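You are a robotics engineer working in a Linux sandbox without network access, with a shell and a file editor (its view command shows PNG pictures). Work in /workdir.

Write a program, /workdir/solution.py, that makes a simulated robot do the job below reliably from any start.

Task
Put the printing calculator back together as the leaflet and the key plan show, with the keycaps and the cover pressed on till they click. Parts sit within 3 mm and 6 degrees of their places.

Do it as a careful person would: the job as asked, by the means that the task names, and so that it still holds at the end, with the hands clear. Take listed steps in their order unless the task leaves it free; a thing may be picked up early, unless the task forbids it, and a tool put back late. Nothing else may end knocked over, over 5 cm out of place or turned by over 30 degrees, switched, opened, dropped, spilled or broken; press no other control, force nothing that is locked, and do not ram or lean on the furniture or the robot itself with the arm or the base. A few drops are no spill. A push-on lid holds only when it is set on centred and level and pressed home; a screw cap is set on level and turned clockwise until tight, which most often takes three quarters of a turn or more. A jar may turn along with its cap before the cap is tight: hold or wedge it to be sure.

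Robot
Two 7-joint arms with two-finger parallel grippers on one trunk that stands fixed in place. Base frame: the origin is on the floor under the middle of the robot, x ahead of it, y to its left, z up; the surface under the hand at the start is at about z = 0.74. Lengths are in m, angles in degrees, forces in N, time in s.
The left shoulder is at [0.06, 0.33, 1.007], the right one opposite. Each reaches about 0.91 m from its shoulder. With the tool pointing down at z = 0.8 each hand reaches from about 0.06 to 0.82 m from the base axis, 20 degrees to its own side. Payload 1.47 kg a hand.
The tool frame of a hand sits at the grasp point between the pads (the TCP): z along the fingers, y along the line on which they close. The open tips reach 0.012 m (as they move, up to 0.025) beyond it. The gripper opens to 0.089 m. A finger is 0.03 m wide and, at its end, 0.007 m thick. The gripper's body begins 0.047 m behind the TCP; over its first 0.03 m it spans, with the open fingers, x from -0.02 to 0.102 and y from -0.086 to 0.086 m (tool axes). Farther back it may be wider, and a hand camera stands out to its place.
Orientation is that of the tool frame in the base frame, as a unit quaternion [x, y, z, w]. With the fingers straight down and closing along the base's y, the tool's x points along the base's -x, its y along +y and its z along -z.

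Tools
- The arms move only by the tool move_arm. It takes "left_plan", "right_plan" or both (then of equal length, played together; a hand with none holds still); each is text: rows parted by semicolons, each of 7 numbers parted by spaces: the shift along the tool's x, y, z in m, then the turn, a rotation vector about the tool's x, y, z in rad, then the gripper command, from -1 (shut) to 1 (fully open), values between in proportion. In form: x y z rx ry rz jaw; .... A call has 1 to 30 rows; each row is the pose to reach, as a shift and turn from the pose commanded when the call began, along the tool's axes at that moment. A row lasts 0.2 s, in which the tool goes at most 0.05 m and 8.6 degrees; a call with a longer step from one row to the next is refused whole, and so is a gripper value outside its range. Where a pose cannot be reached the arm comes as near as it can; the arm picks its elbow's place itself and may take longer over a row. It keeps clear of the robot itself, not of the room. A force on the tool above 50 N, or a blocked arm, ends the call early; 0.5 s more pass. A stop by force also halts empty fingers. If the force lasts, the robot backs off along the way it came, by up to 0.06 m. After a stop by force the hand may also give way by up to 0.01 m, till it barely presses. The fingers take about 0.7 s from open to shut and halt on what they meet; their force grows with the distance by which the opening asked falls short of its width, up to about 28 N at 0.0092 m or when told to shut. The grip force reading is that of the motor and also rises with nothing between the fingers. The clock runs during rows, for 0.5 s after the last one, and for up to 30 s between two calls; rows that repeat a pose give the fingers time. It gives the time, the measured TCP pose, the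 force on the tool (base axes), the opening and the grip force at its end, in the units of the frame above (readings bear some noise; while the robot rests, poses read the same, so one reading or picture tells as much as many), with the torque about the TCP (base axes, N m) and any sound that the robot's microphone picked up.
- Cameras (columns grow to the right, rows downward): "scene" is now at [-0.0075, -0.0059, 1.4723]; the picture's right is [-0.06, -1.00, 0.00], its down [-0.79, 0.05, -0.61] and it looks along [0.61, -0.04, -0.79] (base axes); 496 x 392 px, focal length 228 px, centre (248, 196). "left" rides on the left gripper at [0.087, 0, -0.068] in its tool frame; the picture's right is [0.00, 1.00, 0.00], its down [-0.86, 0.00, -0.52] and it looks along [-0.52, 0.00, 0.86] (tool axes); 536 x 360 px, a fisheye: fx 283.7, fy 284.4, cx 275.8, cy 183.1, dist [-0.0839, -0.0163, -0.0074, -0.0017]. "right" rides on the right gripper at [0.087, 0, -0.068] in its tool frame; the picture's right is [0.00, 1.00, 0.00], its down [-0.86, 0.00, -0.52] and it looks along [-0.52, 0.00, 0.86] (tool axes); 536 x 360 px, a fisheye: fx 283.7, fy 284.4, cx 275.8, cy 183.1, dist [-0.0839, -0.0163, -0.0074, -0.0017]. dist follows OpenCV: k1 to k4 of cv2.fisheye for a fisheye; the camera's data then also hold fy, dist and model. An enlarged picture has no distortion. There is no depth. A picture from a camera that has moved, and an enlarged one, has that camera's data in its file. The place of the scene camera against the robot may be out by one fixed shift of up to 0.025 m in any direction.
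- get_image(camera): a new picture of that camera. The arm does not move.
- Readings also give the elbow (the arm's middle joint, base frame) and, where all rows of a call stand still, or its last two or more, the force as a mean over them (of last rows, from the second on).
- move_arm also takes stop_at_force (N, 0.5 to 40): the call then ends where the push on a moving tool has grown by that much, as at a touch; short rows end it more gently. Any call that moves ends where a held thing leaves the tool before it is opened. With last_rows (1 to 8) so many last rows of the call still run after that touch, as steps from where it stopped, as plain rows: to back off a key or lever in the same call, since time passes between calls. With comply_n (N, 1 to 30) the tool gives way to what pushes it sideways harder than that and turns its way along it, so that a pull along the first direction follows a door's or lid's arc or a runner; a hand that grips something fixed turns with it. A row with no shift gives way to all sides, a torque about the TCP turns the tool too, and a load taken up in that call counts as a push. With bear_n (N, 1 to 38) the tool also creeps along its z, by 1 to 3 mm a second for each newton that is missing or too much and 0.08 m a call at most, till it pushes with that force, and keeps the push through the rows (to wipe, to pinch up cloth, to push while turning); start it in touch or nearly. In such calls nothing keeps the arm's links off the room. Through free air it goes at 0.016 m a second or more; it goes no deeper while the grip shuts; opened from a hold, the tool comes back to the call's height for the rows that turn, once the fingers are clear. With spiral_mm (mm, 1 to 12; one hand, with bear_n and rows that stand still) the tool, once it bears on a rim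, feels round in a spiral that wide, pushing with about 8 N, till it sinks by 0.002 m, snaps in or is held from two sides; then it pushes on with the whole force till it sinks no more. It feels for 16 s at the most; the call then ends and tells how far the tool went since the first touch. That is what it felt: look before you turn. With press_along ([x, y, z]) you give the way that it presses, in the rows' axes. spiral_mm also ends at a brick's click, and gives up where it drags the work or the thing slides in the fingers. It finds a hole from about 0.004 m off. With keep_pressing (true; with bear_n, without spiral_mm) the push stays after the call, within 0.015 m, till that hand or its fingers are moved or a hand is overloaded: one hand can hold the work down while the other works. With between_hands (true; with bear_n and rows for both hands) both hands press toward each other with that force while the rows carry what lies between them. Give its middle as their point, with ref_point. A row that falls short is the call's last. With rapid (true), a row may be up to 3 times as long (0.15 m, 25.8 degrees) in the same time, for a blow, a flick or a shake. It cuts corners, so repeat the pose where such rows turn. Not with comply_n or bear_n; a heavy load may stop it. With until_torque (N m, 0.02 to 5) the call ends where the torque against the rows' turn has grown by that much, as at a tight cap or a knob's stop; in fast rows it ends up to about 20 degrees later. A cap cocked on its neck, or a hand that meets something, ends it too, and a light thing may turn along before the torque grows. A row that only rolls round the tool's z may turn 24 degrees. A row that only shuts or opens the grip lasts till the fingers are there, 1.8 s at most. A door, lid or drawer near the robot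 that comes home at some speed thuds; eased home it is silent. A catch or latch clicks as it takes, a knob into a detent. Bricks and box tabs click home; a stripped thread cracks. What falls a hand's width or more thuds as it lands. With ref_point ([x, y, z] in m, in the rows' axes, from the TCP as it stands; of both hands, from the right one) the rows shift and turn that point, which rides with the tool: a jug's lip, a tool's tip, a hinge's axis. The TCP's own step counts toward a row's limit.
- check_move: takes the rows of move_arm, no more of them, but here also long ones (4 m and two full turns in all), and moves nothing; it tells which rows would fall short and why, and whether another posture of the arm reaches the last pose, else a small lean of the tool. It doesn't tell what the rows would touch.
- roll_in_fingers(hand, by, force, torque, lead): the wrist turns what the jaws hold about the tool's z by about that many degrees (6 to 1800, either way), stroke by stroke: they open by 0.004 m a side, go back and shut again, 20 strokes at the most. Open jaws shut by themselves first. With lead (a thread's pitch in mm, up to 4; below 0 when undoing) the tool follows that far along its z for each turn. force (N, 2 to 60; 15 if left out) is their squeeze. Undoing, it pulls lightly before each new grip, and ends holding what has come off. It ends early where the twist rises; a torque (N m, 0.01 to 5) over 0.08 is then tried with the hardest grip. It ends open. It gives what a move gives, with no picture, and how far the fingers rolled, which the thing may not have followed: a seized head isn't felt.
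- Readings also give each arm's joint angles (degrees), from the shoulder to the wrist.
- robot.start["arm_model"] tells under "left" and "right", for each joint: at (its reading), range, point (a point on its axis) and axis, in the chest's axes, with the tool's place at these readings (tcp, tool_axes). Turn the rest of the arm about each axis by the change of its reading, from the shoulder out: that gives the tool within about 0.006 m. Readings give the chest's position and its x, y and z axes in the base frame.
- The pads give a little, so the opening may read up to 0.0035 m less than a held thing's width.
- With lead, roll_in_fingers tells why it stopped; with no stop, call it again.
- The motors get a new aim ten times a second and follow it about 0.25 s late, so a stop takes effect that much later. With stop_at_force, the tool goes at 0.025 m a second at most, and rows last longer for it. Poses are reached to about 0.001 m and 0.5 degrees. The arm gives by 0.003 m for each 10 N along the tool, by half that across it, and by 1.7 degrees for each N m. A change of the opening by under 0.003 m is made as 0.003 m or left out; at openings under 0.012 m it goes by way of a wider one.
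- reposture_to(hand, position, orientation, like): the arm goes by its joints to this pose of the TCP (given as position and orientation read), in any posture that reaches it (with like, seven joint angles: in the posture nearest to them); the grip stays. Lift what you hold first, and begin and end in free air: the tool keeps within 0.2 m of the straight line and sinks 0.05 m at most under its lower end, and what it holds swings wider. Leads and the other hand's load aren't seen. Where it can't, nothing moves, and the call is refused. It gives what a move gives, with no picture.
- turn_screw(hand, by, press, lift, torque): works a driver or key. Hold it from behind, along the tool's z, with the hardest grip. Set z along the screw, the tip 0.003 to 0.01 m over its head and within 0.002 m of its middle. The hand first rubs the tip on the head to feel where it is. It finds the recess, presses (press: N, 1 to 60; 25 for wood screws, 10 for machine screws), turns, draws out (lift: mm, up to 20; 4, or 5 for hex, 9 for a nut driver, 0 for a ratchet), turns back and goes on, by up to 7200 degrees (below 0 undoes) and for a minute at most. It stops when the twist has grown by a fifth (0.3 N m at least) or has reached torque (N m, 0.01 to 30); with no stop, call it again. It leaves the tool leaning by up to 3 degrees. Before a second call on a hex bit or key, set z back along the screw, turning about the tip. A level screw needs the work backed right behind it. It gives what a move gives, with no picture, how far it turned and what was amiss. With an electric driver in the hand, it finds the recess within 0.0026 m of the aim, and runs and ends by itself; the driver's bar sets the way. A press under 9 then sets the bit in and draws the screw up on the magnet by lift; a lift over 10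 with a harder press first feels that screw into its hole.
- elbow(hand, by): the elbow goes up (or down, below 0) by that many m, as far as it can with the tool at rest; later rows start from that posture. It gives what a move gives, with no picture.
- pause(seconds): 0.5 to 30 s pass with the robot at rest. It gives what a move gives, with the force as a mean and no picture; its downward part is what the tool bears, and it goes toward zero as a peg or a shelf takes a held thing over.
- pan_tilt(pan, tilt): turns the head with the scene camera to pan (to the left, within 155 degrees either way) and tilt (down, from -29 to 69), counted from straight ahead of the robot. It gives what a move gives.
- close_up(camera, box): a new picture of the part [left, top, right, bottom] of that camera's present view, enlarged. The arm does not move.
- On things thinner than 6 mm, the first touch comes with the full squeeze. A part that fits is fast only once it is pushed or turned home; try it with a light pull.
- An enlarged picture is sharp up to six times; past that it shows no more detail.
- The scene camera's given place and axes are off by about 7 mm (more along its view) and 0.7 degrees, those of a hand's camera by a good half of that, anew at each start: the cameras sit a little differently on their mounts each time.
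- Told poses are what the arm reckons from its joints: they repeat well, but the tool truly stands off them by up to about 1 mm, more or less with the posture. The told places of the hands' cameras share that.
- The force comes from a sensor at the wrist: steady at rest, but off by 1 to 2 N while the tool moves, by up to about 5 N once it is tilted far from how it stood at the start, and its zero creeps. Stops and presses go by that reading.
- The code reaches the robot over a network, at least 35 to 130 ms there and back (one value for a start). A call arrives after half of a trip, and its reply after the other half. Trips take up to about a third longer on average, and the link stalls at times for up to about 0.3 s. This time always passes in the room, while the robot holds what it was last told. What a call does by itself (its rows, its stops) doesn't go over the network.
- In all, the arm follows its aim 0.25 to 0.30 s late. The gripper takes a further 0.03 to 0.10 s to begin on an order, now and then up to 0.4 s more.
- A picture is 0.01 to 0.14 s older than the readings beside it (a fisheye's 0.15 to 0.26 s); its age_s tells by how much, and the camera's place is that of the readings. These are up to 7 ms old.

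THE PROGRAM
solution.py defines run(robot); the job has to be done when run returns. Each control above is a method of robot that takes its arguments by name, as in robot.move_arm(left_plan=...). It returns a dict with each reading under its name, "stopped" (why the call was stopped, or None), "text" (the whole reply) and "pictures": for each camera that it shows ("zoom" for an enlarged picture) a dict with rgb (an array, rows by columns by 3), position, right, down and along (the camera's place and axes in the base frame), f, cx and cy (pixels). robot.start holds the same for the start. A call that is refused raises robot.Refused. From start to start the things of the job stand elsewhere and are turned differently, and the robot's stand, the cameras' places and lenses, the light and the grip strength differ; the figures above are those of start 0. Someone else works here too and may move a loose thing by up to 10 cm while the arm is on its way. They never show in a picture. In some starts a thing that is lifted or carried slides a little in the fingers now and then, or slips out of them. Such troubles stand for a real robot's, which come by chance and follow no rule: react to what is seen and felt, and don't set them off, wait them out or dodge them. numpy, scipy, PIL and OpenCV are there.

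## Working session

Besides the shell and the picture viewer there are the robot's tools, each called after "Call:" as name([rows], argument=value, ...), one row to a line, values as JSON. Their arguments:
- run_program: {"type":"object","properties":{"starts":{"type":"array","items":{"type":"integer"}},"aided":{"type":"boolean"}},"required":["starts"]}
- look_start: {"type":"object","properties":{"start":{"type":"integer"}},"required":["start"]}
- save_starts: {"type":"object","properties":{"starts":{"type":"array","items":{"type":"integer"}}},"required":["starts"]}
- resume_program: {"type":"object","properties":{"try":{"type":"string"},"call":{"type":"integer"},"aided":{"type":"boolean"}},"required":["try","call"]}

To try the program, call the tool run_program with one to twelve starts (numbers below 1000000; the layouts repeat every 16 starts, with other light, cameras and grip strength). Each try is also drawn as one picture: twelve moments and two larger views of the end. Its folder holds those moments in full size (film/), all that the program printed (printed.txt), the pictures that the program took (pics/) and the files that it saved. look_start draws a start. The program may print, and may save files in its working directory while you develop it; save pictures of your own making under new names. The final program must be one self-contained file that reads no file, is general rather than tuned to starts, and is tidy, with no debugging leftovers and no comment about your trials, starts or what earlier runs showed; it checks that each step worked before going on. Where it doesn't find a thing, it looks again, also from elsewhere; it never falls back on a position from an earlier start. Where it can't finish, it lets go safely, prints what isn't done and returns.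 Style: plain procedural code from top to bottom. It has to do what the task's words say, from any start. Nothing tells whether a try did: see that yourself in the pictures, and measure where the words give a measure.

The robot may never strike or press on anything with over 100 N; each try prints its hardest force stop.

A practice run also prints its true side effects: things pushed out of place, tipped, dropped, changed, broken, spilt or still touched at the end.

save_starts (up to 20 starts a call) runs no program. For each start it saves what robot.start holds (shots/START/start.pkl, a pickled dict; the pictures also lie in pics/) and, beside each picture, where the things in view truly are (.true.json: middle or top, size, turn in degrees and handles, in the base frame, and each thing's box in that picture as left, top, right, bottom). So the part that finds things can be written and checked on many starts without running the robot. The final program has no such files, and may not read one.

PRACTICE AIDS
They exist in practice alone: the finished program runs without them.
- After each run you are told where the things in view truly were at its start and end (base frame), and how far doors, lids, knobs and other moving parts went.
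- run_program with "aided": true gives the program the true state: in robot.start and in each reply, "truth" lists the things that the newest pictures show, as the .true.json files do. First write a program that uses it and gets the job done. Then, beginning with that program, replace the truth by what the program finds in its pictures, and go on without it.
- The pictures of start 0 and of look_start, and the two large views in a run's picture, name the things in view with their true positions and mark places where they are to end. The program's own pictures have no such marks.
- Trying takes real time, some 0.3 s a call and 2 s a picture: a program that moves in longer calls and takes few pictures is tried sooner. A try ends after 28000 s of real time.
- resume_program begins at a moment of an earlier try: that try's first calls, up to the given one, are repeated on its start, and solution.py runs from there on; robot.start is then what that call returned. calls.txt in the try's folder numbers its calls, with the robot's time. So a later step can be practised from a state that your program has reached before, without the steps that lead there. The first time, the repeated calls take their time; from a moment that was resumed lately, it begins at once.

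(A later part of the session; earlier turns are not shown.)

```bash
cd /workdir && cat src/a_geo.py src/b_arm.py src/c_cam.py src/d_models.py
```

```text
"""Reassembles the printing calculator: platen, cartridge, cover, roll, then the keycaps row by row.

Lengths are in millimetres and angles in degrees; poses are 4 x 4 matrices in the base frame.
"""
from functools import cache
from itertools import product
from types import SimpleNamespace

import cv2
import numpy as np
from numpy.linalg import inv, norm
from scipy.optimize import least_squares
from scipy.spatial.transform import Rotation

TABLE = 740.0
HANDS = ("left", "right")
SIDE = {"left": 1, "right": -1}
OTHER = {"left": "right", "right": "left"}


# ---------------------------------------------------------------- poses

def frame(position=(0, 0, 0), rotation=np.eye(3)):
    pose = np.eye(4)
    pose[:3, :3], pose[:3, 3] = rotation, position
    return pose


def shift(x=0.0, y=0.0, z=0.0):
    return frame((x, y, z))


def turn(axis, angle):
    return frame(rotation=Rotation.from_euler(axis, angle, degrees=True).as_matrix())


def twist(six):
    return frame(six[:3], Rotation.from_rotvec(np.radians(six[3:])).as_matrix())


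def untwist(pose):
    return np.r_[pose[:3, 3], np.degrees(Rotation.from_matrix(pose[:3, :3]).as_rotvec())]


def apply(pose, points):
    return np.asarray(points, float) @ pose[:3, :3].T + pose[:3, 3]


def blend(a, b, part):
    return a @ twist(untwist(inv(a) @ b) * part)


def apart(a, b):
    """Distance and angle between two poses."""
    six = untwist(inv(a) @ b)
    return norm(six[:3]), norm(six[3:])


def nearest(poses, to):
    """The one of the poses that is turned least against the given one."""
    return min(poses, key=lambda pose: apart(pose, to)[1])


def unit(vector):
    return np.asarray(vector, float) / norm(vector)


def heading(pose):
    return np.degrees(np.arctan2(pose[1, 0], pose[0, 0]))


def on_table(x, y, yaw=0.0):
    return shift(x, y, TABLE) @ turn("z", yaw)


# ---------------------------------------------------------------- moving the arms

UPPER_ARM, FOREARM, WRIST_BEHIND, WRIST_BESIDE = 297.7, 351.2, 247.0, 76.0
SHOULDER_CRANK, ELBOW_CRANK = 10.2, 22.95
MOST_STRETCH, MOST_SPIN = 641.0, 158.0
FULL_GAP = 89.0
TRAVEL_HEIGHT = TABLE + 160
DOWN = np.array([0.0, 0.0, -1.0])


def tool_pose(job, hand):
    rotation = Rotation.from_quat(job.reading[hand + "_orientation"]).as_matrix()
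    return frame(np.array(job.reading[hand + "_position"]) * 1000, rotation)


def finger_gap(job, hand):
    return job.reading[hand + "_finger_gap"] * 1000


def tip_length(gap):
    """How far the fingertips reach beyond the TCP at this opening."""
    return np.sqrt(50.3 ** 2 - ((gap - 21) / 2) ** 2) - 25.2


def wrist(job, hand, poses):
    """Distance from shoulder to wrist, and angle of the last joint, for each tool pose."""
    out = poses[..., :3, 3] - WRIST_BEHIND * poses[..., :3, 2] - job.shoulder[hand]
    x, y, z = np.einsum("...i,...ij->j...", out, poses[..., :3, :3])
    return np.hypot(np.hypot(x, y) - WRIST_BESIDE, z), np.degrees(np.arctan2(y, x))


def reaches(job, hand, poses):
    stretch, spin = wrist(job, hand, poses)
    return (200 < stretch) & (stretch < MOST_STRETCH) & (abs(spin) < MOST_SPIN)


def tool_at(job, hand, position, pointing, spin):
    """The tool pose with this position, direction of the fingers and angle of the last joint."""
    z = unit(pointing)
    y = unit(np.cross(z, position - WRIST_BEHIND * z - job.shoulder[hand]))
    return frame(position, np.c_[np.cross(y, z), y, z]) @ turn("z", -spin)


def corner_angle(a, b, opposite):
    return np.degrees(np.arccos(np.clip((a * a + b * b - opposite ** 2) / (2 * a * b), -1, 1)))


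def posture(job, hand, pose):
    """Joint angles near those that reach the pose with the elbow up and the wrist not flipped."""
    stretch, spin = wrist(job, hand, pose)
    x, y, z = apply(pose @ turn("z", spin), (-WRIST_BESIDE, 0, -WRIST_BEHIND)) - job.shoulder[hand]
    bearing, rise, lean = np.degrees(np.arctan2((y, z, pose[:2, 2] @ unit((x, y))), (x, np.hypot(x, y), -pose[2, 2])))
    shoulder = 90 - rise - corner_angle(UPPER_ARM, stretch, FOREARM) - SHOULDER_CRANK
    elbow = corner_angle(UPPER_ARM, FOREARM, stretch) - ELBOW_CRANK
    return [-SIDE[hand] * bearing, shoulder, 0, 180 - elbow, 0, elbow - shoulder - lean, SIDE[hand] * spin]


def swing(job, hand, poses):
    """Takes the tool to the last of the poses by the arm's joints, or through all of them if that is refused."""
    goal = poses[-1]
    try:
        job.reading = job.robot.reposture_to(
            hand=hand, position=(goal[:3, 3] / 1000).tolist(), like=[float(v) for v in posture(job, hand, goal)],
            orientation=Rotation.from_matrix(goal[:3, :3]).as_quat().tolist())
    except job.robot.Refused:
        P("   REFUSED", goal[:3, 3], np.round(posture(job, hand, goal)), job.reading[hand + "_joint angles"])  # DBG
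        return follow(job, hand, poses)
    job.aim[hand] = tool_pose(job, hand) if job.reading["stopped"] else goal
    if VERBOSE: P("   swing", hand[0], job.reading["time"], goal[:3, 3], np.round(posture(job, hand, goal)), np.round(job.reading[hand + "_joint angles"]), apart(goal, tool_pose(job, hand)))  # DBG
    return not job.reading["stopped"]


def follow(job, hand, poses, gap=None, pace=40.0, **options):
    """Moves the tool through the poses on straight lines; tells whether it arrived."""
    if gap is not None:
        job.gap[hand] = gap
    jaw = job.gap[hand] / FULL_GAP * 2 - 1
    steps, last = [], job.aim[hand]
    for pose in poses:
        distance, angle = apart(last, pose)
        count = int(max(distance / pace, angle / 8)) + 1
        steps += [blend(last, pose, (i + 1) / count) for i in range(count)]
        last = pose
    steps += [last] * 2
    for first in range(0, len(steps), 21):
        batch = steps[first:first + 21]
        rows = [untwist(inv(job.aim[hand]) @ step) for step in batch]
        plan = "; ".join(" ".join(f"{v:.5f}" for v in (*row[:3] / 1000, *np.radians(row[3:]), jaw)) for row in rows)
        job.reading = job.robot.move_arm(**{hand + "_plan": plan}, **options)
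        job.heard += str(job.reading.get("heard", ""))
        if job.reading["stopped"] or "out of reach" in job.reading["text"]:
            job.aim[hand] = tool_pose(job, hand)
            return False
        job.aim[hand] = batch[-1]
    return True


# ---------------------------------------------------------------- pictures

WOOD = np.array([150.0, 103.0, 58.0])


def camera_pose(picture):
    axes = Rotation.from_matrix(np.c_[picture["right"], picture["down"], picture["along"]]).as_matrix()
    return frame(np.array(picture["position"]) * 1000, axes)


def lens_pixels(lens, points):
    """Where points, given in the camera's frame, lie in its whole picture."""
    x, y, z = points.T
    aside = np.hypot(x, y) + 1e-9
    angle = np.arctan2(aside, z)
    bent = angle * np.polyval(np.r_[lens["dist"][::-1], 1], angle ** 2) if "dist" in lens else np.tan(angle)
    return np.c_[x, y] * (lens["f"] * bent / aside)[:, None] + (lens["cx"], lens["cy"])


def close_up(job, camera, points):
    """An enlarged picture that holds the points, with the camera's pose and the blocks of the gripper in front of it."""
    lens = job.lens[camera]
    told = tool_pose(job, camera) @ job.seat[camera] if camera in HANDS else camera_pose(lens)
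    seen = apply(inv(told @ job.mount[camera]), points)
    seen[:, 2] = np.maximum(seen[:, 2], norm(seen[:, :2], axis=1) / 0.9)
    spots = lens_pixels(lens, seen)
    size = np.array(lens["rgb"].shape[1::-1])
    low, high = np.clip(spots.min(0), 0, size), np.clip(spots.max(0), 0, size)
    half = np.clip(high - low, size[0] / 6, size) / 2
    middle = np.clip((low + high) / 2, half, size - half)
    reply = job.robot.close_up(camera=camera, box=[int(v) for v in np.r_[middle - half, middle + half]])
    picture = reply["pictures"]["zoom"]
    return SimpleNamespace(told=camera_pose(picture), pose=camera_pose(picture) @ job.mount[camera], f=picture["f"],
                           centre=np.array([picture["cx"], picture["cy"]]),
                           image=cv2.GaussianBlur(picture["rgb"].astype(np.float32), (0, 0), 0.8),
                           gripper=own_gripper(job, camera) if camera in HANDS else [])


def pixels(view, points, pose=np.eye(4)):
    seen = apply(inv(view.pose) @ pose, points)
    return seen[..., :2] / np.maximum(seen[..., 2:], 1) * view.f + view.centre


def sample(image, spots):
    count = spots.size // 2
    sheet = np.resize((spots - 0.5).astype(np.float32), (count // 512 + 1, 512, 2))
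    values = cv2.remap(image, sheet, None, cv2.INTER_LINEAR, borderMode=cv2.BORDER_REPLICATE)
    return values.reshape(-1, *image.shape[2:])[:count].reshape(spots.shape[:-1] + image.shape[2:])


def projection(view):
    """The matrix that takes a direction from the camera to its column and row in the view's image."""
    return np.c_[np.eye(3, 2) * view.f, (*view.centre - 0.5, 1)] @ view.pose[:3, :3].T


def top_view(views, low, high):
    """The views, all taken from one point, redrawn as one that looks straight down on a rectangle of the table.

    Each of its pixels spans a millimetre; ground tells where they lie.
    """
    eye = views[0].pose[:3, 3]
    x, y = np.meshgrid(np.float32(np.arange(low[0], high[0]) + 0.5), np.float32(np.arange(high[1], low[1], -1) - 0.5))
    top = SimpleNamespace(pose=shift(*eye) @ turn("x", 180), f=eye[2] - TABLE, gripper=views[0].gripper,
                          centre=np.array([eye[0] - low[0], high[1] - eye[1]]),
                          ground=np.dstack([x, y, np.full_like(x, TABLE)]), image=np.zeros((*x.shape, 3), np.float32))
    best = np.zeros_like(x)
    for view in views:
        warp = projection(top) @ inv(projection(view))
        border = np.pad(np.zeros(np.subtract(view.image.shape[:2], 2), bool), 1, constant_values=True)
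        inside = cv2.warpPerspective(distance_map(border), warp, x.shape[::-1])
        blurred = cv2.GaussianBlur(view.image, (0, 0), 0.4 * view.f / norm(eye - (x.mean(), y.mean(), TABLE)))
        np.copyto(top.image, cv2.warpPerspective(blurred, warp, x.shape[::-1]), where=(inside > best)[..., None])
        best = np.maximum(best, inside)
    top.seen, top.colours = best > 0, colour_maps(top.image)
    return top


# ---------------------------------------------------------------- what the things look like

LIGHTER, DARKER, PURPLER = (1, 1, 1), (-1, -1, -1), (1, -2, 1)
STEMS = {key: (x, y) for row, y in zip(("7 8 9", "4 5 6", "1 2 3", "0 00 ."), (-22.4, -49.4, -76.4, -103.4))
         for key, x in zip(row.split(), (-58, -31, -4))}

# Outlines of the legends as x,y in steps of 0.0504 mm, the ink on the left; a slash parts two outlines.
LEGENDS = {
    "0": "-5,92 11,90 21,77 26,42 23,-10 14,-30 -1,-35 -14,-31 -24,-17 -28,17 -26,68 -17,87 / -8,119 -34,112 -51,91 "
         "-60,56 -61,10 -54,-23 -41,-47 -20,-60 8,-62 32,-53 49,-30 58,3 59,47 53,81 40,104 20,117",
    "00": "54,78 68,72 74,45 72,-4 58,-19 39,-13 33,14 34,57 40,73 / -54,78 -41,72 -35,50 -36,4 -42,-13 -56,-18 -70,-11 "
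          "-75,15 -74,58 -67,73 / 46,98 26,90 12,69 8,33 11,-2 21,-24 36,-35 56,-38 75,-33 89,-19 97,4 99,39 95,66 "
          "85,85 70,96 / -59,98 -78,93 -91,79 -99,56 -100,22 -96,-4 -87,-24 -72,-35 -50,-38 -31,-31 -17,-15 -10,8 -9,43 "
          "-15,70 -25,87 -38,95",
    ".": "4,36 -22,28 -36,8 -37,-12 -27,-30 -9,-41 9,-41 29,-29 40,-4 29,23",
    "1": "22,119 -12,119 -56,89 -56,63 -17,87 -13,84 -13,-32 -16,-36 -57,-36 -57,-61 63,-61 63,-36 25,-36 22,-31",
    "2": "-39,111 -56,93 -63,70 -30,67 -18,89 2,93 19,85 22,64 13,47 -44,-5 -63,-33 -63,-59 59,-59 59,-33 -20,-32 "
         "-21,-23 45,34 57,63 53,92 38,110 13,119 -16,119",
    "3": "-18,118 -42,109 -57,92 -62,73 -30,71 -20,88 -2,93 15,88 22,75 20,57 8,46 -20,43 -20,19 12,15 25,2 25,-17 "
         "17,-30 0,-34 -20,-30 -33,-9 -63,-12 -64,-18 -55,-39 -35,-55 -9,-61 23,-59 48,-46 61,-19 56,13 26,32 51,50 "
         "57,77 50,98 34,112 12,119",
    "4": "13,86 12,1 -37,1 -40,6 / 6,119 -69,2 -70,-20 -68,-24 12,-24 13,-60 41,-61 45,-58 45,-25 69,-23 69,0 45,2 "
         "45,119",
    "5": "-52,119 -54,116 -60,21 -28,20 -11,32 8,32 23,19 28,-3 21,-24 5,-34 -19,-32 -33,-13 -65,-16 -61,-31 -48,-48 "
         "-26,-59 6,-61 30,-55 48,-42 59,-24 62,0 59,24 47,45 27,57 1,60 -26,50 -23,90 -19,94 51,94 51,119",
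    "6": "-6,28 18,24 27,2 23,-24 6,-36 -15,-31 -27,-8 -24,16 / -3,120 -29,112 -49,91 -60,60 -62,15 -57,-18 -43,-43 "
         "-23,-57 2,-61 28,-57 48,-43 58,-21 60,7 52,32 32,50 1,54 -29,38 -25,70 -11,90 10,93 26,76 55,80 46,102 "
         "28,116",
    "7": "59,119 -62,119 -62,91 21,91 24,87 -16,22 -33,-24 -37,-60 -3,-61 11,8 59,93",
    "8": "-14,22 11,22 26,8 26,-21 14,-36 -10,-37 -27,-25 -28,5 / -13,95 7,96 20,86 23,63 14,48 -9,46 -23,57 -24,82 / "
         "-21,118 -47,106 -60,83 -56,55 -33,34 -57,17 -64,-9 -58,-36 -40,-53 -14,-61 16,-60 42,-51 58,-31 62,-4 54,19 "
         "31,35 51,51 58,74 52,98 36,112 13,119",
    "9": "-5,94 16,86 25,59 18,37 -2,28 -21,35 -30,57 -25,83 / -9,120 -34,114 -51,101 -61,81 -63,51 -53,23 -32,6 -3,4 "
         "27,20 21,-15 7,-32 -15,-34 -30,-16 -60,-20 -50,-43 -32,-57 -2,-62 27,-54 46,-33 57,-1 59,45 53,80 40,104 "
         "19,117",
}


def block(x0, x1, y0, y1, z0, z1):
    return np.array([[x, y, z] for x in (x0, x1) for y in (y0, y1) for z in (z0, z1)], float)


def box(size, centre=(0, 0, 0)):
    return block(-1, 1, -1, 1, -1, 1) * size / 2 + centre


def grid(xs, ys, z):
    return np.array([[x, y, z] for x in xs for y in ys], float)


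def rounded(size, radius, centre=(0, 0, 0)):
    a, b = np.meshgrid(*[np.linspace(0, np.pi / 2, 5)] * 2)
    corner = np.stack([np.cos(a) * np.cos(b), np.sin(a) * np.cos(b), np.sin(b)], -1).reshape(-1, 3) * radius
    return np.vstack([(corner + np.array(size) / 2 - radius) * sign for sign in box(2)]) + centre


def disc(radius, z=0.0, count=48):
    angle = np.linspace(0, 2 * np.pi, count, endpoint=False)
    return np.c_[radius * np.cos(angle), radius * np.sin(angle), np.full(count, z)]


def cylinder(x0, x1, radius):
    return np.vstack([disc(radius, x0), disc(radius, x1)])[:, ::-1]


def rim(x, y, z):
    """Points along the four sides of a rectangle."""
    along = np.linspace(-0.8, 0.8, 5)
    return np.vstack([grid(along * x, (-y, y), z), grid((-x, x), along * y, z)])


def edge(points, step=None, weight=1.0, flat=False, behind=()):
    """An outline to be matched: that of the points' hull, or the flat polygon itself.

    step is its change of colour, and behind lists the blocks of the same thing that may hide it.
    """
    return SimpleNamespace(points=np.asarray(points, float), step=step, weight=weight, flat=flat, behind=behind)


def legend_outlines(key):
    outlines = [np.array([point.split(",") for point in text.split()], float) * 0.0504 for text in LEGENDS[key].split("/")]
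    return [np.c_[points[::-1], np.full(len(points), 7.7)] for points in outlines]


RED_BAR = edge(block(-4.06, 4.06, -5.83, -4.62, 7.7, 7.7), (0, -1, -1))
CAP_BODY = np.vstack([rounded((18, 18, 15), 2.1), block(-7.2, 7.2, -7.2, 7.2, 7.7, 7.7)])
COVER_BODY = np.vstack([rounded((150, 56, 28.6), 2.6), block(-75, 75, -28, 28, -14.3, -14.3)])

FALLS = [turn("x", 180), turn("x", 90), turn("x", -90), turn("y", 90), turn("y", -90)]
FACES_UP = [np.eye(4)] + FALLS
ANY_TURNS = [frame(rotation=axes) for axes in Rotation.random(100, 1).as_matrix()]

# A part has its origin in its middle, the calculator and the wooden rest have it on the table.
# looks: points on the thing, with the colours that they show.
# holds: for each way to grip it, the heading of the pads, its width between them, their depth and their shift.
# rim, free: how far above its seat it first meets the calculator, and where it may be let go.
# clear: the share of its outlines that shows when it is between the fingers.
# falls: the ways in which it may have turned over when it has been dropped.
KINDS = {
    "platen": SimpleNamespace(
        size=np.array([85, 16, 16]), period=180, grain=2.0, rim=15, free=0, clear=0.64, round=True, clicks=False, falls=[],
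        looks=[("black slate", grid(np.linspace(-30, 30, 9), (-4, 0, 4), 0)),
               ("white grey slate", grid((-39, -36, 36, 39), [0], 0))],
        edges=[edge(cylinder(-32.2, 32.2, 7.88), DARKER), edge(cylinder(32.2, 42.5, 3), behind=[box((63, 14, 14))]),
               edge(cylinder(-42.5, -32.2, 3), behind=[box((63, 14, 14))])],
        holds=[(0, 16, depth, along) for depth in (13, 10.5) for along in (0, -12, 12)]),
    "cartridge": SimpleNamespace(
        size=np.array([26, 30, 22]), period=180, grain=1.5, rim=8, free=0, clear=0.8, round=False, clicks=False, falls=FALLS,
        looks=[("purple", rim(10.5, 12.5, 11))],
        edges=[edge(rounded((26, 29.8, 22), 1.4)), edge(disc(7, 11.3), LIGHTER, behind=[box((24, 28, 20.4))])],
        holds=[(yaw, width, 11, along) for along in (0, -8, 8) for yaw, width in ((0, 30), (90, 26))]),
    "cover": SimpleNamespace(
        size=np.array([150, 56, 28.6]), period=360, grain=3.0, rim=5.5, free=1.5, clear=0.75, round=False, clicks=True, falls=[],
        looks=[("slate black", grid(np.linspace(-70, 70, 7), (-10, 3, 23), 14)),
               ("red wood", grid(np.linspace(-60, 60, 7), [-19], 14))],
        edges=[edge(COVER_BODY), edge(block(-68, 68, -22, -16, 14.4, 14.4), (1, 0.2, -0.3)),
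               edge(block(-56, 8, 12, 17, 14.4, 14.4), DARKER)],
        holds=[(0, 56, depth, along) for depth in (11, 7) for along in (0, -20, 20)]),
    "roll": SimpleNamespace(
        size=np.array([57, 48, 48]), period=180, grain=2.5, rim=18, free=0, clear=0.72, round=True, clicks=False, falls=FALLS[4:],
        looks=[("white grey", np.vstack([rim(25, 20, 0), grid((-25, 0, 25), [0], 21), grid((-25, 25), [0], -15)]))],
        edges=[edge(cylinder(-28.5, 28.5, 24), (-0.3, 0.2, 1))],
        holds=[(90, 57, 27, 0), (0, 48, 30, 0)]),
    "cap": SimpleNamespace(
        size=np.array([18, 18, 15]), period=90, grain=1.5, rim=10.5, free=7.2, clear=0.88, round=False, clicks=True, falls=FALLS,
        looks=[("white grey", rim(7, 7, 7))],
        edges=[edge(CAP_BODY, (0.2, 0.5, 1))],
        holds=[(yaw, 18, depth, along) for depth in (10, 6.5) for along in (0, -8, 8) for yaw in (0, 90)]),
    "holder": SimpleNamespace(
        size=np.array([33.2, 37.2, 8]), period=360, round=False, holds=[(0, 37.2, 6.5, 0), (90, 33.2, 6.5, 0)]),
    "fork": SimpleNamespace(
        size=np.array([6, 18, 20.6]), period=360, round=False, holds=[(90, 6, 10, 0)]),
    "calculator": SimpleNamespace(
        size=np.array([170, 244, 0]), period=360, grain=5.0,
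        looks=[("black slate", grid((-72, -44, -17, 15), (-36, -63, -90), 36)),
               ("grey", grid((25, 50, 75), (70, 90, 110), 30)), ("blue", grid((33, 60), (-72, -90, -108), 39)),
               ("red", grid([33], (-22, -49), 39)), ("wood", rim(97, 133, 15))]),
    "rest": SimpleNamespace(
        size=np.array([200, 60, 0]), period=360, grain=2.5,
        looks=[("shade", grid((-75, -25), (-10, 10), 5)), ("shade", grid((32, 50, 68), (-21.5, 21.5), 4)),
               ("wood", rim(92, 24, 4))]),
}

# Where each part belongs on the calculator, in the order of the leaflet.
SEATS = {"platen": shift(-24, 30, 43.6), "cartridge": shift(44.1, 30, 41), "cover": shift(0, 30, 45),
         "roll": shift(-24, 92, 54), **{key: shift(x, y, 40) for key, (x, y) in STEMS.items()}}

FUNCTION_KEYS = [((33, -22.4), 18, (1, 0.4, 0)), ((60, -22.4), 18, LIGHTER), ((33, -49.4), 18, (1, 0, 0)),
                 ((60, -49.4), 18, LIGHTER), ((33, -89.9), 45, (0, 0.4, 1)), ((60, -89.9), 45, (0, 0.4, 1))]
CALCULATOR_EDGES = [edge(block(-75.05, 76.08, -117.3, -8.16, 30.2, 30.2), DARKER),
                    edge(block(29.3, 36.1, -48, -44.8, 46.1, 46.1), LIGHTER)]
CALCULATOR_EDGES += [edge(rounded((18, length, 15), 2.1, (*at, 38.5)), step, 0.4) for at, length, step in FUNCTION_KEYS]
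BAY = edge(block(-69.1, 69.1, 6.07, 53.92, 30.3, 30.3), DARKER)
STEM = np.vstack([grid((-a, a), (-b, b), z) for a, b, z in
                  ((2, 2, 43), (3, 2, 42), (2, 3, 42), (3, 2, 34), (2, 3, 34), (2, 2, 33))])
CASE = block(-85, 85, -122, 120, 0, 30)
HANDLES = {"holder": shift(44.1, 30, 34), "fork": shift(12, 30, 40.3)}
CALCULATOR_BLOCKS = [CASE, block(-63, -57, 21, 39, 30, 50.6), block(-58, 10, 70, 114, 30, 48)]
CALCULATOR_BLOCKS += [apply(pose, box(KINDS[name].size)) for name, pose in HANDLES.items()]
CALCULATOR_BLOCKS += [box((18, length, 16), (*at, 38)) for at, length, _ in FUNCTION_KEYS]
CALCULATOR_BLOCKS += [box((6, 6, 13), (*at, 36.5)) for at in STEMS.values()]
REST_BLOCKS = [block(-100, 100, -30, 30, 0, 4)] + [box((5, 5, 10), at) for at in grid((-75, -25), (-10, 10), 5)]
REST_BLOCKS += [box((50, 5, 10), at) for at in grid([50], (-21.5, 21.5), 5)]


def kind_of(name):
    return KINDS["cap" if name in STEMS else name]


def edges_of(name):
    """The outlines by which a part that is known by name is measured."""
    if name in STEMS:
        return [RED_BAR] + [edge(points, DARKER, flat=True) for points in legend_outlines(name)]
    return [edge(KINDS[name].edges[0].points)] if name == "roll" else KINDS[name].edges


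def size_in(name, pose):
    """The part's extent along the axes in which its pose is given."""
    return abs(pose[:3, :3]) @ kind_of(name).size


def tumbled(name, pose):
    return abs(pose[2, 0]) > 0.7 if kind_of(name).round else pose[2, 2] < 0.7


def aloft(name, pose):
    """Whether the part lies on something higher than the wooden rest."""
    return pose[2, 3] - size_in(name, pose)[2] / 2 > TABLE + 18


def lying(name, place, yaw, fall=np.eye(4)):
    """The pose of the part on the table at this place, after it has fallen over so."""
    return on_table(*place[:2], yaw) @ shift(z=size_in(name, fall)[2] / 2) @ fall
```

```bash
cd /workdir && cat src/f_room.py src/g_plan.py src/h_survey.py
```

```text
# ---------------------------------------------------------------- room for the gripper

BOARD_HEIGHT, BOARD_SLOPE = 280.0, 0.6
GRIPPER_BODY = [block(-26, 26, -54, 54, -85, -47), block(26, 106, -17, 17, -100, -58), block(-58, 50, -54, 54, -250, -85)]


def finger_blocks(gap):
    tip, face = tip_length(gap), gap / 2
    finger = [block(-13, 13, face, face + 8, tip - 3, tip), block(-16, 16, face, face + 8, tip - 42, tip - 3),
              block(-8.5, 8.5, face + 8, face + 15, tip - 42, tip - 8),
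              block(-10, 10, face, face + 35, tip - 62, tip - 46), block(-10, 10, face, face + 53, tip - 80, tip - 62)]
    return finger + [corners * (1, -1, 1) for corners in finger]


def lattice(corners, step):
    sides = [np.linspace(low, high, int((high - low) / step) + 2) for low, high in zip(corners.min(0), corners.max(0))]
    return np.array(list(product(*sides)))


@cache
def gripper_points(gap):
    return np.vstack([lattice(corners, 5 if corners[:, 2].max() > 0 else 12) for corners in finger_blocks(gap)]
                     + [lattice(corners, 30) for corners in GRIPPER_BODY])


def own_gripper(job, hand):
    return [(tool_pose(job, hand), corners) for corners in finger_blocks(finger_gap(job, hand)) + GRIPPER_BODY[:1]]


def calculator_blocks(job):
    return ([(job.calculator, corners) for corners in CALCULATOR_BLOCKS]
            + [(job.calculator @ SEATS[name], box(kind_of(name).size)) for name in job.fitted])


def rest_blocks(job):
    return [] if job.rest is None else [(job.rest, corners) for corners in REST_BLOCKS]


def loose_blocks(job, but=None):
    return [(pose, box(kind_of(name).size)) for name, pose in job.loose.items() if name != but]


def obstacles(job, but=None):
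    return calculator_blocks(job) + rest_blocks(job) + loose_blocks(job, but)


def distances(points, blocks):
    """How far each point is from the nearest of the blocks, each given as its pose and its corners."""
    least = np.full(len(points), np.inf)
    for pose, corners in blocks:
        local = (points - pose[:3, 3]) @ pose[:3, :3]
        outside = np.maximum(np.maximum(corners.min(0) - local, local - corners.max(0)), 0)
        least = np.minimum(least, (outside ** 2).sum(1))
    return np.sqrt(least)


def board_distances(job, points):
    """How far each point is from the leaflet and the key plan, which lean back."""
    height = points[:, 2] - TABLE
    feet = points - np.outer(height, (BOARD_SLOPE, 0, 1))
    return np.where(height < BOARD_HEIGHT, sample(job.map.to_boards, pixels(job.map, feet)), np.inf)


def room(job, tool, gap, blocks):
    """The gripper's least distance from the table, the boards and the blocks."""
    points = apply(tool, gripper_points(gap))
    low = points[points[:, 2] < TABLE + 90]
    return min(points[:, 2].min() - TABLE, board_distances(job, points).min() - 5, distances(low, blocks).min(initial=99))


# ---------------------------------------------------------------- going from place to place

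def drawn_in(job, hand, pose):
    """The pose, drawn toward the shoulder as far as the arm's reach and the boards demand."""
    step = shift(*unit((job.shoulder[hand] - pose[:3, 3])[:2]) * 4)
    for _ in range(40):
        clear = job.map is None or board_distances(job, apply(pose, gripper_points(FULL_GAP))).min() > 15
        if clear and wrist(job, hand, pose)[0] < MOST_STRETCH:
            break
        pose = step @ pose
    return pose


def way_up(job, hand, pose):
    poses = [pose]
    while poses[-1][2, 3] < TRAVEL_HEIGHT - 1:
        poses.append(drawn_in(job, hand, shift(z=min(30, TRAVEL_HEIGHT - poses[-1][2, 3])) @ poses[-1]))
    return poses


def travel(job, hand, goal, gap=None):
    """Takes the tool over everything on the table to the goal, turning the way its last joint allows."""
    up, down = way_up(job, hand, job.aim[hand]), way_up(job, hand, goal)[::-1]
    a, b = up[-1], down[0]
    joint = job.reading[hand + "_joint angles"][6] * SIDE[hand]
    spin_a = joint + (wrist(job, hand, a)[1] - joint + 180) % 360 - 180
    spin_b = wrist(job, hand, b)[1]
    count = int(max(apart(a, b)[0] / 38, (abs(spin_b - spin_a) + apart(a, b)[0] / 8) / 7)) + 1
    across = [tool_at(job, hand, (a + t * (b - a))[:3, 3], (a + t * (b - a))[:3, 2], spin_a + t * (spin_b - spin_a))
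              for t in np.arange(1, count) / count]
    across = [drawn_in(job, hand, pose) for pose in across] + [b]
    legs = np.array_split(np.array(across), min(int(apart(a, b)[0] / 320) + 1, len(across)))
    return ((len(up) == 1 or follow(job, hand, up[1:])) and all(swing(job, hand, leg) for leg in legs)
            and follow(job, hand, down, gap, pace=30))


def park(job, hand):
    """Takes the hand out of the way of the other one and of the scene camera."""
    place = np.array([230, 580 * SIDE[hand], TABLE + 270])
    if norm(job.aim[hand][:3, 3] - place) > 10:
        spin = np.clip(job.reading[hand + "_joint angles"][6] * SIDE[hand], -90, 90)
        travel(job, hand, tool_at(job, hand, place, DOWN, spin))


def go(job, hand, goal, gap=None):
    park(job, OTHER[hand])
    return travel(job, hand, goal, gap)


# ---------------------------------------------------------------- choosing grips

OPENING, HOVER = 8, 45.0
PITCHES = (0, 10, -10, 20, -20, 30, -30, 40, -40, 50, -50)


def tool_on(yaw, pitch, gap, spare):
    """The tool pose whose fingers end level with the origin, pitched about the line on which they close.

    The lower corner of pitched pads lies spare mm beyond the origin.
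    """
    pose = turn("z", yaw) @ turn("y", 180 + pitch)
    side = np.sign(-pitch)
    corner = apply(pose, (13 * side, 0, tip_length(gap) - 3))
    return shift(*np.r_[unit(pose[:2, 0]) * side * spare, 3] - corner) @ pose


def grip_at(pose, width, cost=0.0, opening=OPENING):
    """A way to hold a part: the tool's pose in the part's frame, the width between the pads, and their gap before."""
    return SimpleNamespace(pose=pose, width=width, cost=cost, gap=width + opening)


@cache
def grips_of(name):
    """The ways to hold a part that stands upright."""
    kind, grips = kind_of(name), []
    for (yaw, width, depth, along), flip, pitch in product(kind.holds, (0, 180), PITCHES):
        run = abs(apply(turn("z", yaw), kind.size)[0])
        pose = turn("z", yaw) @ shift(along, 0, kind.size[2] / 2 - depth) @ tool_on(flip, pitch, width, min(13, run / 4))
        grips.append(grip_at(pose, width, abs(along) / 15 + abs(depth - kind.holds[0][2]) / 4))
    return grips


@cache
def corner_grips(name):
    """Grips across a corner of the part, by which it can be turned from one face onto the next."""
    grips = []
    for yaw, over, flip, pitch in product(range(0, 360, 90), (0, 180), (0, 180), (35, 55)):
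        axes = turn("z", yaw) @ turn("x", over)
        size = size_in(name, inv(axes))
        tool = turn("y", 180 + pitch) @ turn("z", flip)
        x, _, z = 4.2 - size / 2 - apply(tool, grid((-13, 13), [0], tip_length(size[1]) - 3)).min(0)
        if size[1] + OPENING < FULL_GAP and not (kind_of(name).round and yaw % 180):
            grips.append(grip_at(axes @ shift(x, 0, z) @ tool, size[1]))
    return grips


@cache
def tight_grips(name, face):
    """Grips from this face with just the tips or corners of the pads, for a part that lies between other things."""
    grips = []
    for yaw, depth, along, flip, pitch in product((0, 90), (9, 6.5, 4.5), (0, -5, 5), (0, 180), PITCHES):
        axes = inv(FACES_UP[face]) @ turn("z", yaw)
        size = size_in(name, inv(axes))
        pose = axes @ shift(along, 0, size[2] / 2 - depth) @ tool_on(flip, pitch, size[1], 0)
        grips += [grip_at(pose, size[1], (9 - depth) / 1.5 + abs(along) / 10 + (OPENING - opening) / 4, opening)
                  for opening in (OPENING, 4)]
    return grips


@cache
def slanting_grips(name):
    """Grips that meet a long part at a slant, for more reach; it comes into line with the pads as they shut."""
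    kind, grips = kind_of(name), []
    for part, flip, pitch in product((0.6, -0.6, 1, -1), (0, 180), PITCHES):
        slant = turn("z", 40 * part) @ shift(z=-5) if kind.round else turn("x", 16 * part)
        pose = slant @ tool_on(flip, pitch, kind.size[1], 13)
        grips.append(grip_at(pose, kind.size[1], 2 * abs(part), 40 if kind.round else 16))
    return grips


def strain(job, hand, tools):
    """How awkward each pose is for this arm; infinite where it, or the hover above it, is out of reach."""
    stretch, spin = wrist(job, hand, tools)
    lean = np.degrees(np.arccos(np.clip(-tools[..., 2, 2], -1, 1)))
    across = np.maximum(-SIDE[hand] * tools[..., 1, 3], 0)
    cost = (lean / 10 + 4 * np.maximum(-tools[..., 2, 0], 0) + (spin / 130) ** 2 + np.maximum(stretch - 610, 0) / 30
            + (across / 150) ** 2)
    return np.where(reaches(job, hand, tools) & reaches(job, hand, shift(z=HOVER) @ tools) & (lean < 68), cost, np.inf)


def cramp(job, tool, gap, blocks):
    """How tight it is round the gripper; infinite where it would touch something."""
    space = room(job, tool, gap, blocks)
    return np.inf if space < 0.5 else max(4 - space, 0) / 2


def alike(name, pose):
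    """The poses in which the part lies just as it does in this one."""
    rolls = (0, 15, -15) if kind_of(name).round else (0,)
    turns = (0,) if name in STEMS else range(0, 360, kind_of(name).period)
    return [pose @ turn("z", yaw) @ turn("x", roll) for yaw in turns for roll in rolls]


def plan(job, name, start, goal, grips=None):
    """The easiest way to carry a part from the start to the goal; None if there is none."""
    grips = grips or (corner_grips(name) if tumbled(name, start) or tumbled(name, goal) else grips_of(name))
    poses = [np.array(alike(name, end)) for end in (start, goal)]
    tools = [np.array([options @ grip.pose for grip in grips]) for options in poses]
    costs = np.array([strain(job, hand, tools[0])[:, :, None] + strain(job, hand, tools[1])[:, None] for hand in HANDS])
    costs += [[[[grip.cost + 2 * job.failed.count((hand, id(grip)))]] for grip in grips] for hand in HANDS]
    blocks = obstacles(job, but=name)
    tightness = cache(lambda end, g, i: cramp(job, tools[end][g, i], grips[g].gap, blocks))
    best, best_cost = None, np.inf
    for h, g, i, j in zip(*np.unravel_index(costs.argsort(None), costs.shape)):
        cost = costs[h, g, i, j]
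        for end, option in enumerate((i, j)):
            if cost < best_cost:
                cost += tightness(end, g, option)
        if cost < best_cost:
            best_cost = cost
            best = SimpleNamespace(cost=cost, name=name, hand=HANDS[h], grip=grips[g], start=poses[0][i], goal=poses[1][j])
    return best


def way_to_seat(job, name, start):
    return plan(job, name, start, job.calculator @ shift(z=kind_of(name).free) @ SEATS[name])


def free_places(job, name, yaw, keep_clear):
    """A few places on the table with room for the part, turned so, and for the gripper round it; the handiest first."""
    length, width, height = kind_of(name).size
    places = grid(range(300, 701, 20), range(-480, 481, 20), TABLE + height / 2)
    spine = apply(turn("z", yaw), grid(np.linspace(-0.5, 0.5, 5) * max(length - width, 0), [0], 0))
    points = (spine[:, None] + places).reshape(-1, 3)
    borders = np.minimum(shows(job.map, job.map.to_edge, points), shows(job.map, job.map.to_boards, points))
    space = np.minimum(distances(points, obstacles(job, but=name) + keep_clear), borders - 30)
    space = space.reshape(len(spine), -1).min(0) - 0.7 * width
    costs = np.maximum(45 - space, 0) / 8 + norm(places[:, :2] - (480, 0), axis=1) / 100
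    costs[space < 15] = np.inf
    chosen = []
    while len(chosen) < 5 and costs.min() < np.inf:
        chosen.append(places[costs.argmin()])
        costs[norm(places - chosen[-1], axis=1) < 90] = np.inf
    return chosen


def cost_of(way):
    return way.cost if way else np.inf


def way_aside(job, name, keep_clear=(), falls=FACES_UP[:1], onward=lambda pose: 0, grips=None):
    """The easiest way to a free place on the table, counting what onward gives as the cost of going on from there."""
    best, best_cost = None, np.inf
    for yaw in heading(job.loose[name]) + np.arange(0, 360 if name in STEMS else kind_of(name).period, 45):
        for (rank, place), fall in product(enumerate(free_places(job, name, yaw, list(keep_clear))), falls):
            goal = lying(name, place, yaw, fall)
            way = plan(job, name, job.loose[name], goal, grips)
            cost = cost_of(way) + rank / 2
            if cost < best_cost:
                cost += onward(goal)
            if cost < best_cost:
                best, best_cost = way, cost
    return best


def way_upright(job, name):
    """A way to lay a fallen part upright, or else onto a side from which it can be."""
    def onward(pose):
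        return min(cost_of(plan(job, name, pose, lying(name, pose[:3, 3], yaw))) for yaw in range(0, 360, 45))

    return way_aside(job, name) or way_aside(job, name, falls=FALLS[1:], onward=onward)


def way_out(job, name):
    """A way to take a part that no plain grip gets at, and to lay it on the table with the same face up."""
    start, blocks = job.loose[name], obstacles(job, but=name)
    if name in ("platen", "cover", "roll"):
        return None if name == "roll" else way_aside(job, name, grips=slanting_grips(name))
    face = np.argmax([fall[2, :3] @ start[2, :3] for fall in FACES_UP])
    grips = [grip for grip in tight_grips(name, face) if cramp(job, start @ grip.pose, grip.gap, blocks) < np.inf]
    grips = sorted(grips, key=lambda grip: grip.cost)[:150]
    return way_aside(job, name, falls=[FACES_UP[face]], grips=grips) if grips else None


# ---------------------------------------------------------------- the table as the scene camera shows it

MAP_LOW, MAP_HIGH, FARTHEST = (220, -680), (1040, 620), 950


def places_in(view, mask, name):
    kind = kind_of(name)
    axes = [np.arange(low, high, kind.grain) for low, high in zip(MAP_LOW, MAP_HIGH)]
    centres = np.stack(np.meshgrid(*axes, TABLE + kind.size[2] / 2), -1).reshape(-1, 3)
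    return centres[shows(view, mask.astype(np.float32), centres) > 0.5, :2]


def picture_table(job, pan):
    for hand in HANDS:
        park(job, hand)
    job.robot.pan_tilt(pan=pan, tilt=52)
    job.lens["scene"] = job.robot.get_image(camera="scene")["pictures"]["scene"]
    return [close_up(job, "scene", block(x0, x1, y, y + 440, TABLE, TABLE + 50))
            for x0, x1 in ((240, 580), (580, 1020)) for y in (-670, -250, 170)]


def find_rest(top, taken):
    """The pose of the wooden rest, which shows by the shaded sides of its pegs and rails; None if it doesn't."""
    green = top.image[..., 1]
    shade = np.clip((cv2.medianBlur(green.astype(np.uint8), 15) / (green + 1) - 1.03) / 0.1, 0, 1)
    shade *= ~grown(shrunk(taken, 4), 12) & (top.to_edge > 25) & (top.ground[..., 0] < FARTHEST)
    top.colours["shade"] = cv2.GaussianBlur(shade.astype(np.float32), (0, 0), 1.5)
    busy = cv2.GaussianBlur(top.colours["shade"], (0, 0), 35)
    found = spot([top], "rest", places_in(top, busy > 0.35 * busy.max(), "rest"))
    P("   rest", found and found[0][0])  # DBG
    return found[0][1] if found and found[0][0] > 0.15 else None


def map_table(job, pan):
    """Notes where the table, the calculator, the boards and the rest are, with the head turned by pan.

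    Gives the view from above, with the islands where parts may lie; None if the calculator doesn't show.
    """
    top = top_view(picture_table(job, pan), MAP_LOW, MAP_HIGH)
    wood = (top.colours["wood"] > 0.5) & top.seen
    bare = top.ground[shrunk(wood, 12)][::7]
    table = grown(covered(top, [(np.eye(4), np.vstack([bare, bare * (0, 1, 1) + (MAP_HIGH[0], 0, 0)]))]), 12)
    top.to_edge = distance_map(~table)
    pose = find_calculator(job, top, places_in(top, grown(cv2.blur(top.colours["blue"], (9, 9)) > 0.6, 120), "calculator"))
    if pose is None and (job.map is None or fit_calculator(job, top, job.calculator, NEARBY, (3, 2, 1, 0.6))[1] < 0.4):
        return None
    if pose is not None and (np.array(apart(pose, job.calculator)) > (8, 1.5)).any():
        job.calculator = pose
    solid = table & ~wood & ~grown(covered(top, calculator_blocks(job)), 3)
    core = grown(shrunk(table & ~grown(shrunk(~solid, 7), 7), 48), 48)
    top.boards = shrunk(core, 25) | grown(core, 25) & solid & (top.colours["slate"] < 0.3)
    top.islands = solid & ~top.boards & (top.to_edge > 8) & (top.ground[..., 0] < FARTHEST)
    rest = find_rest(top, solid | ~table | covered(top, calculator_blocks(job)))
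    job.rest = job.rest if rest is None else rest
    job.map = SimpleNamespace(pose=top.pose, f=top.f, centre=top.centre, to_edge=top.to_edge, to_boards=distance_map(top.boards))
    return top


def leads_in(view, mask, names):
    """Where loose parts of these kinds seem to lie within the mask: a list of kinds and poses."""
    leads = []
    for name in names:
        for score, pose in spot([view], name, places_in(view, mask, name), most=14 if name == "cap" else 1):
            if score > 0.45:
                leads.append((name, pose))
                mask = mask & ~covered(view, [(pose, box(kind_of(name).size + 4))])
    return leads
```

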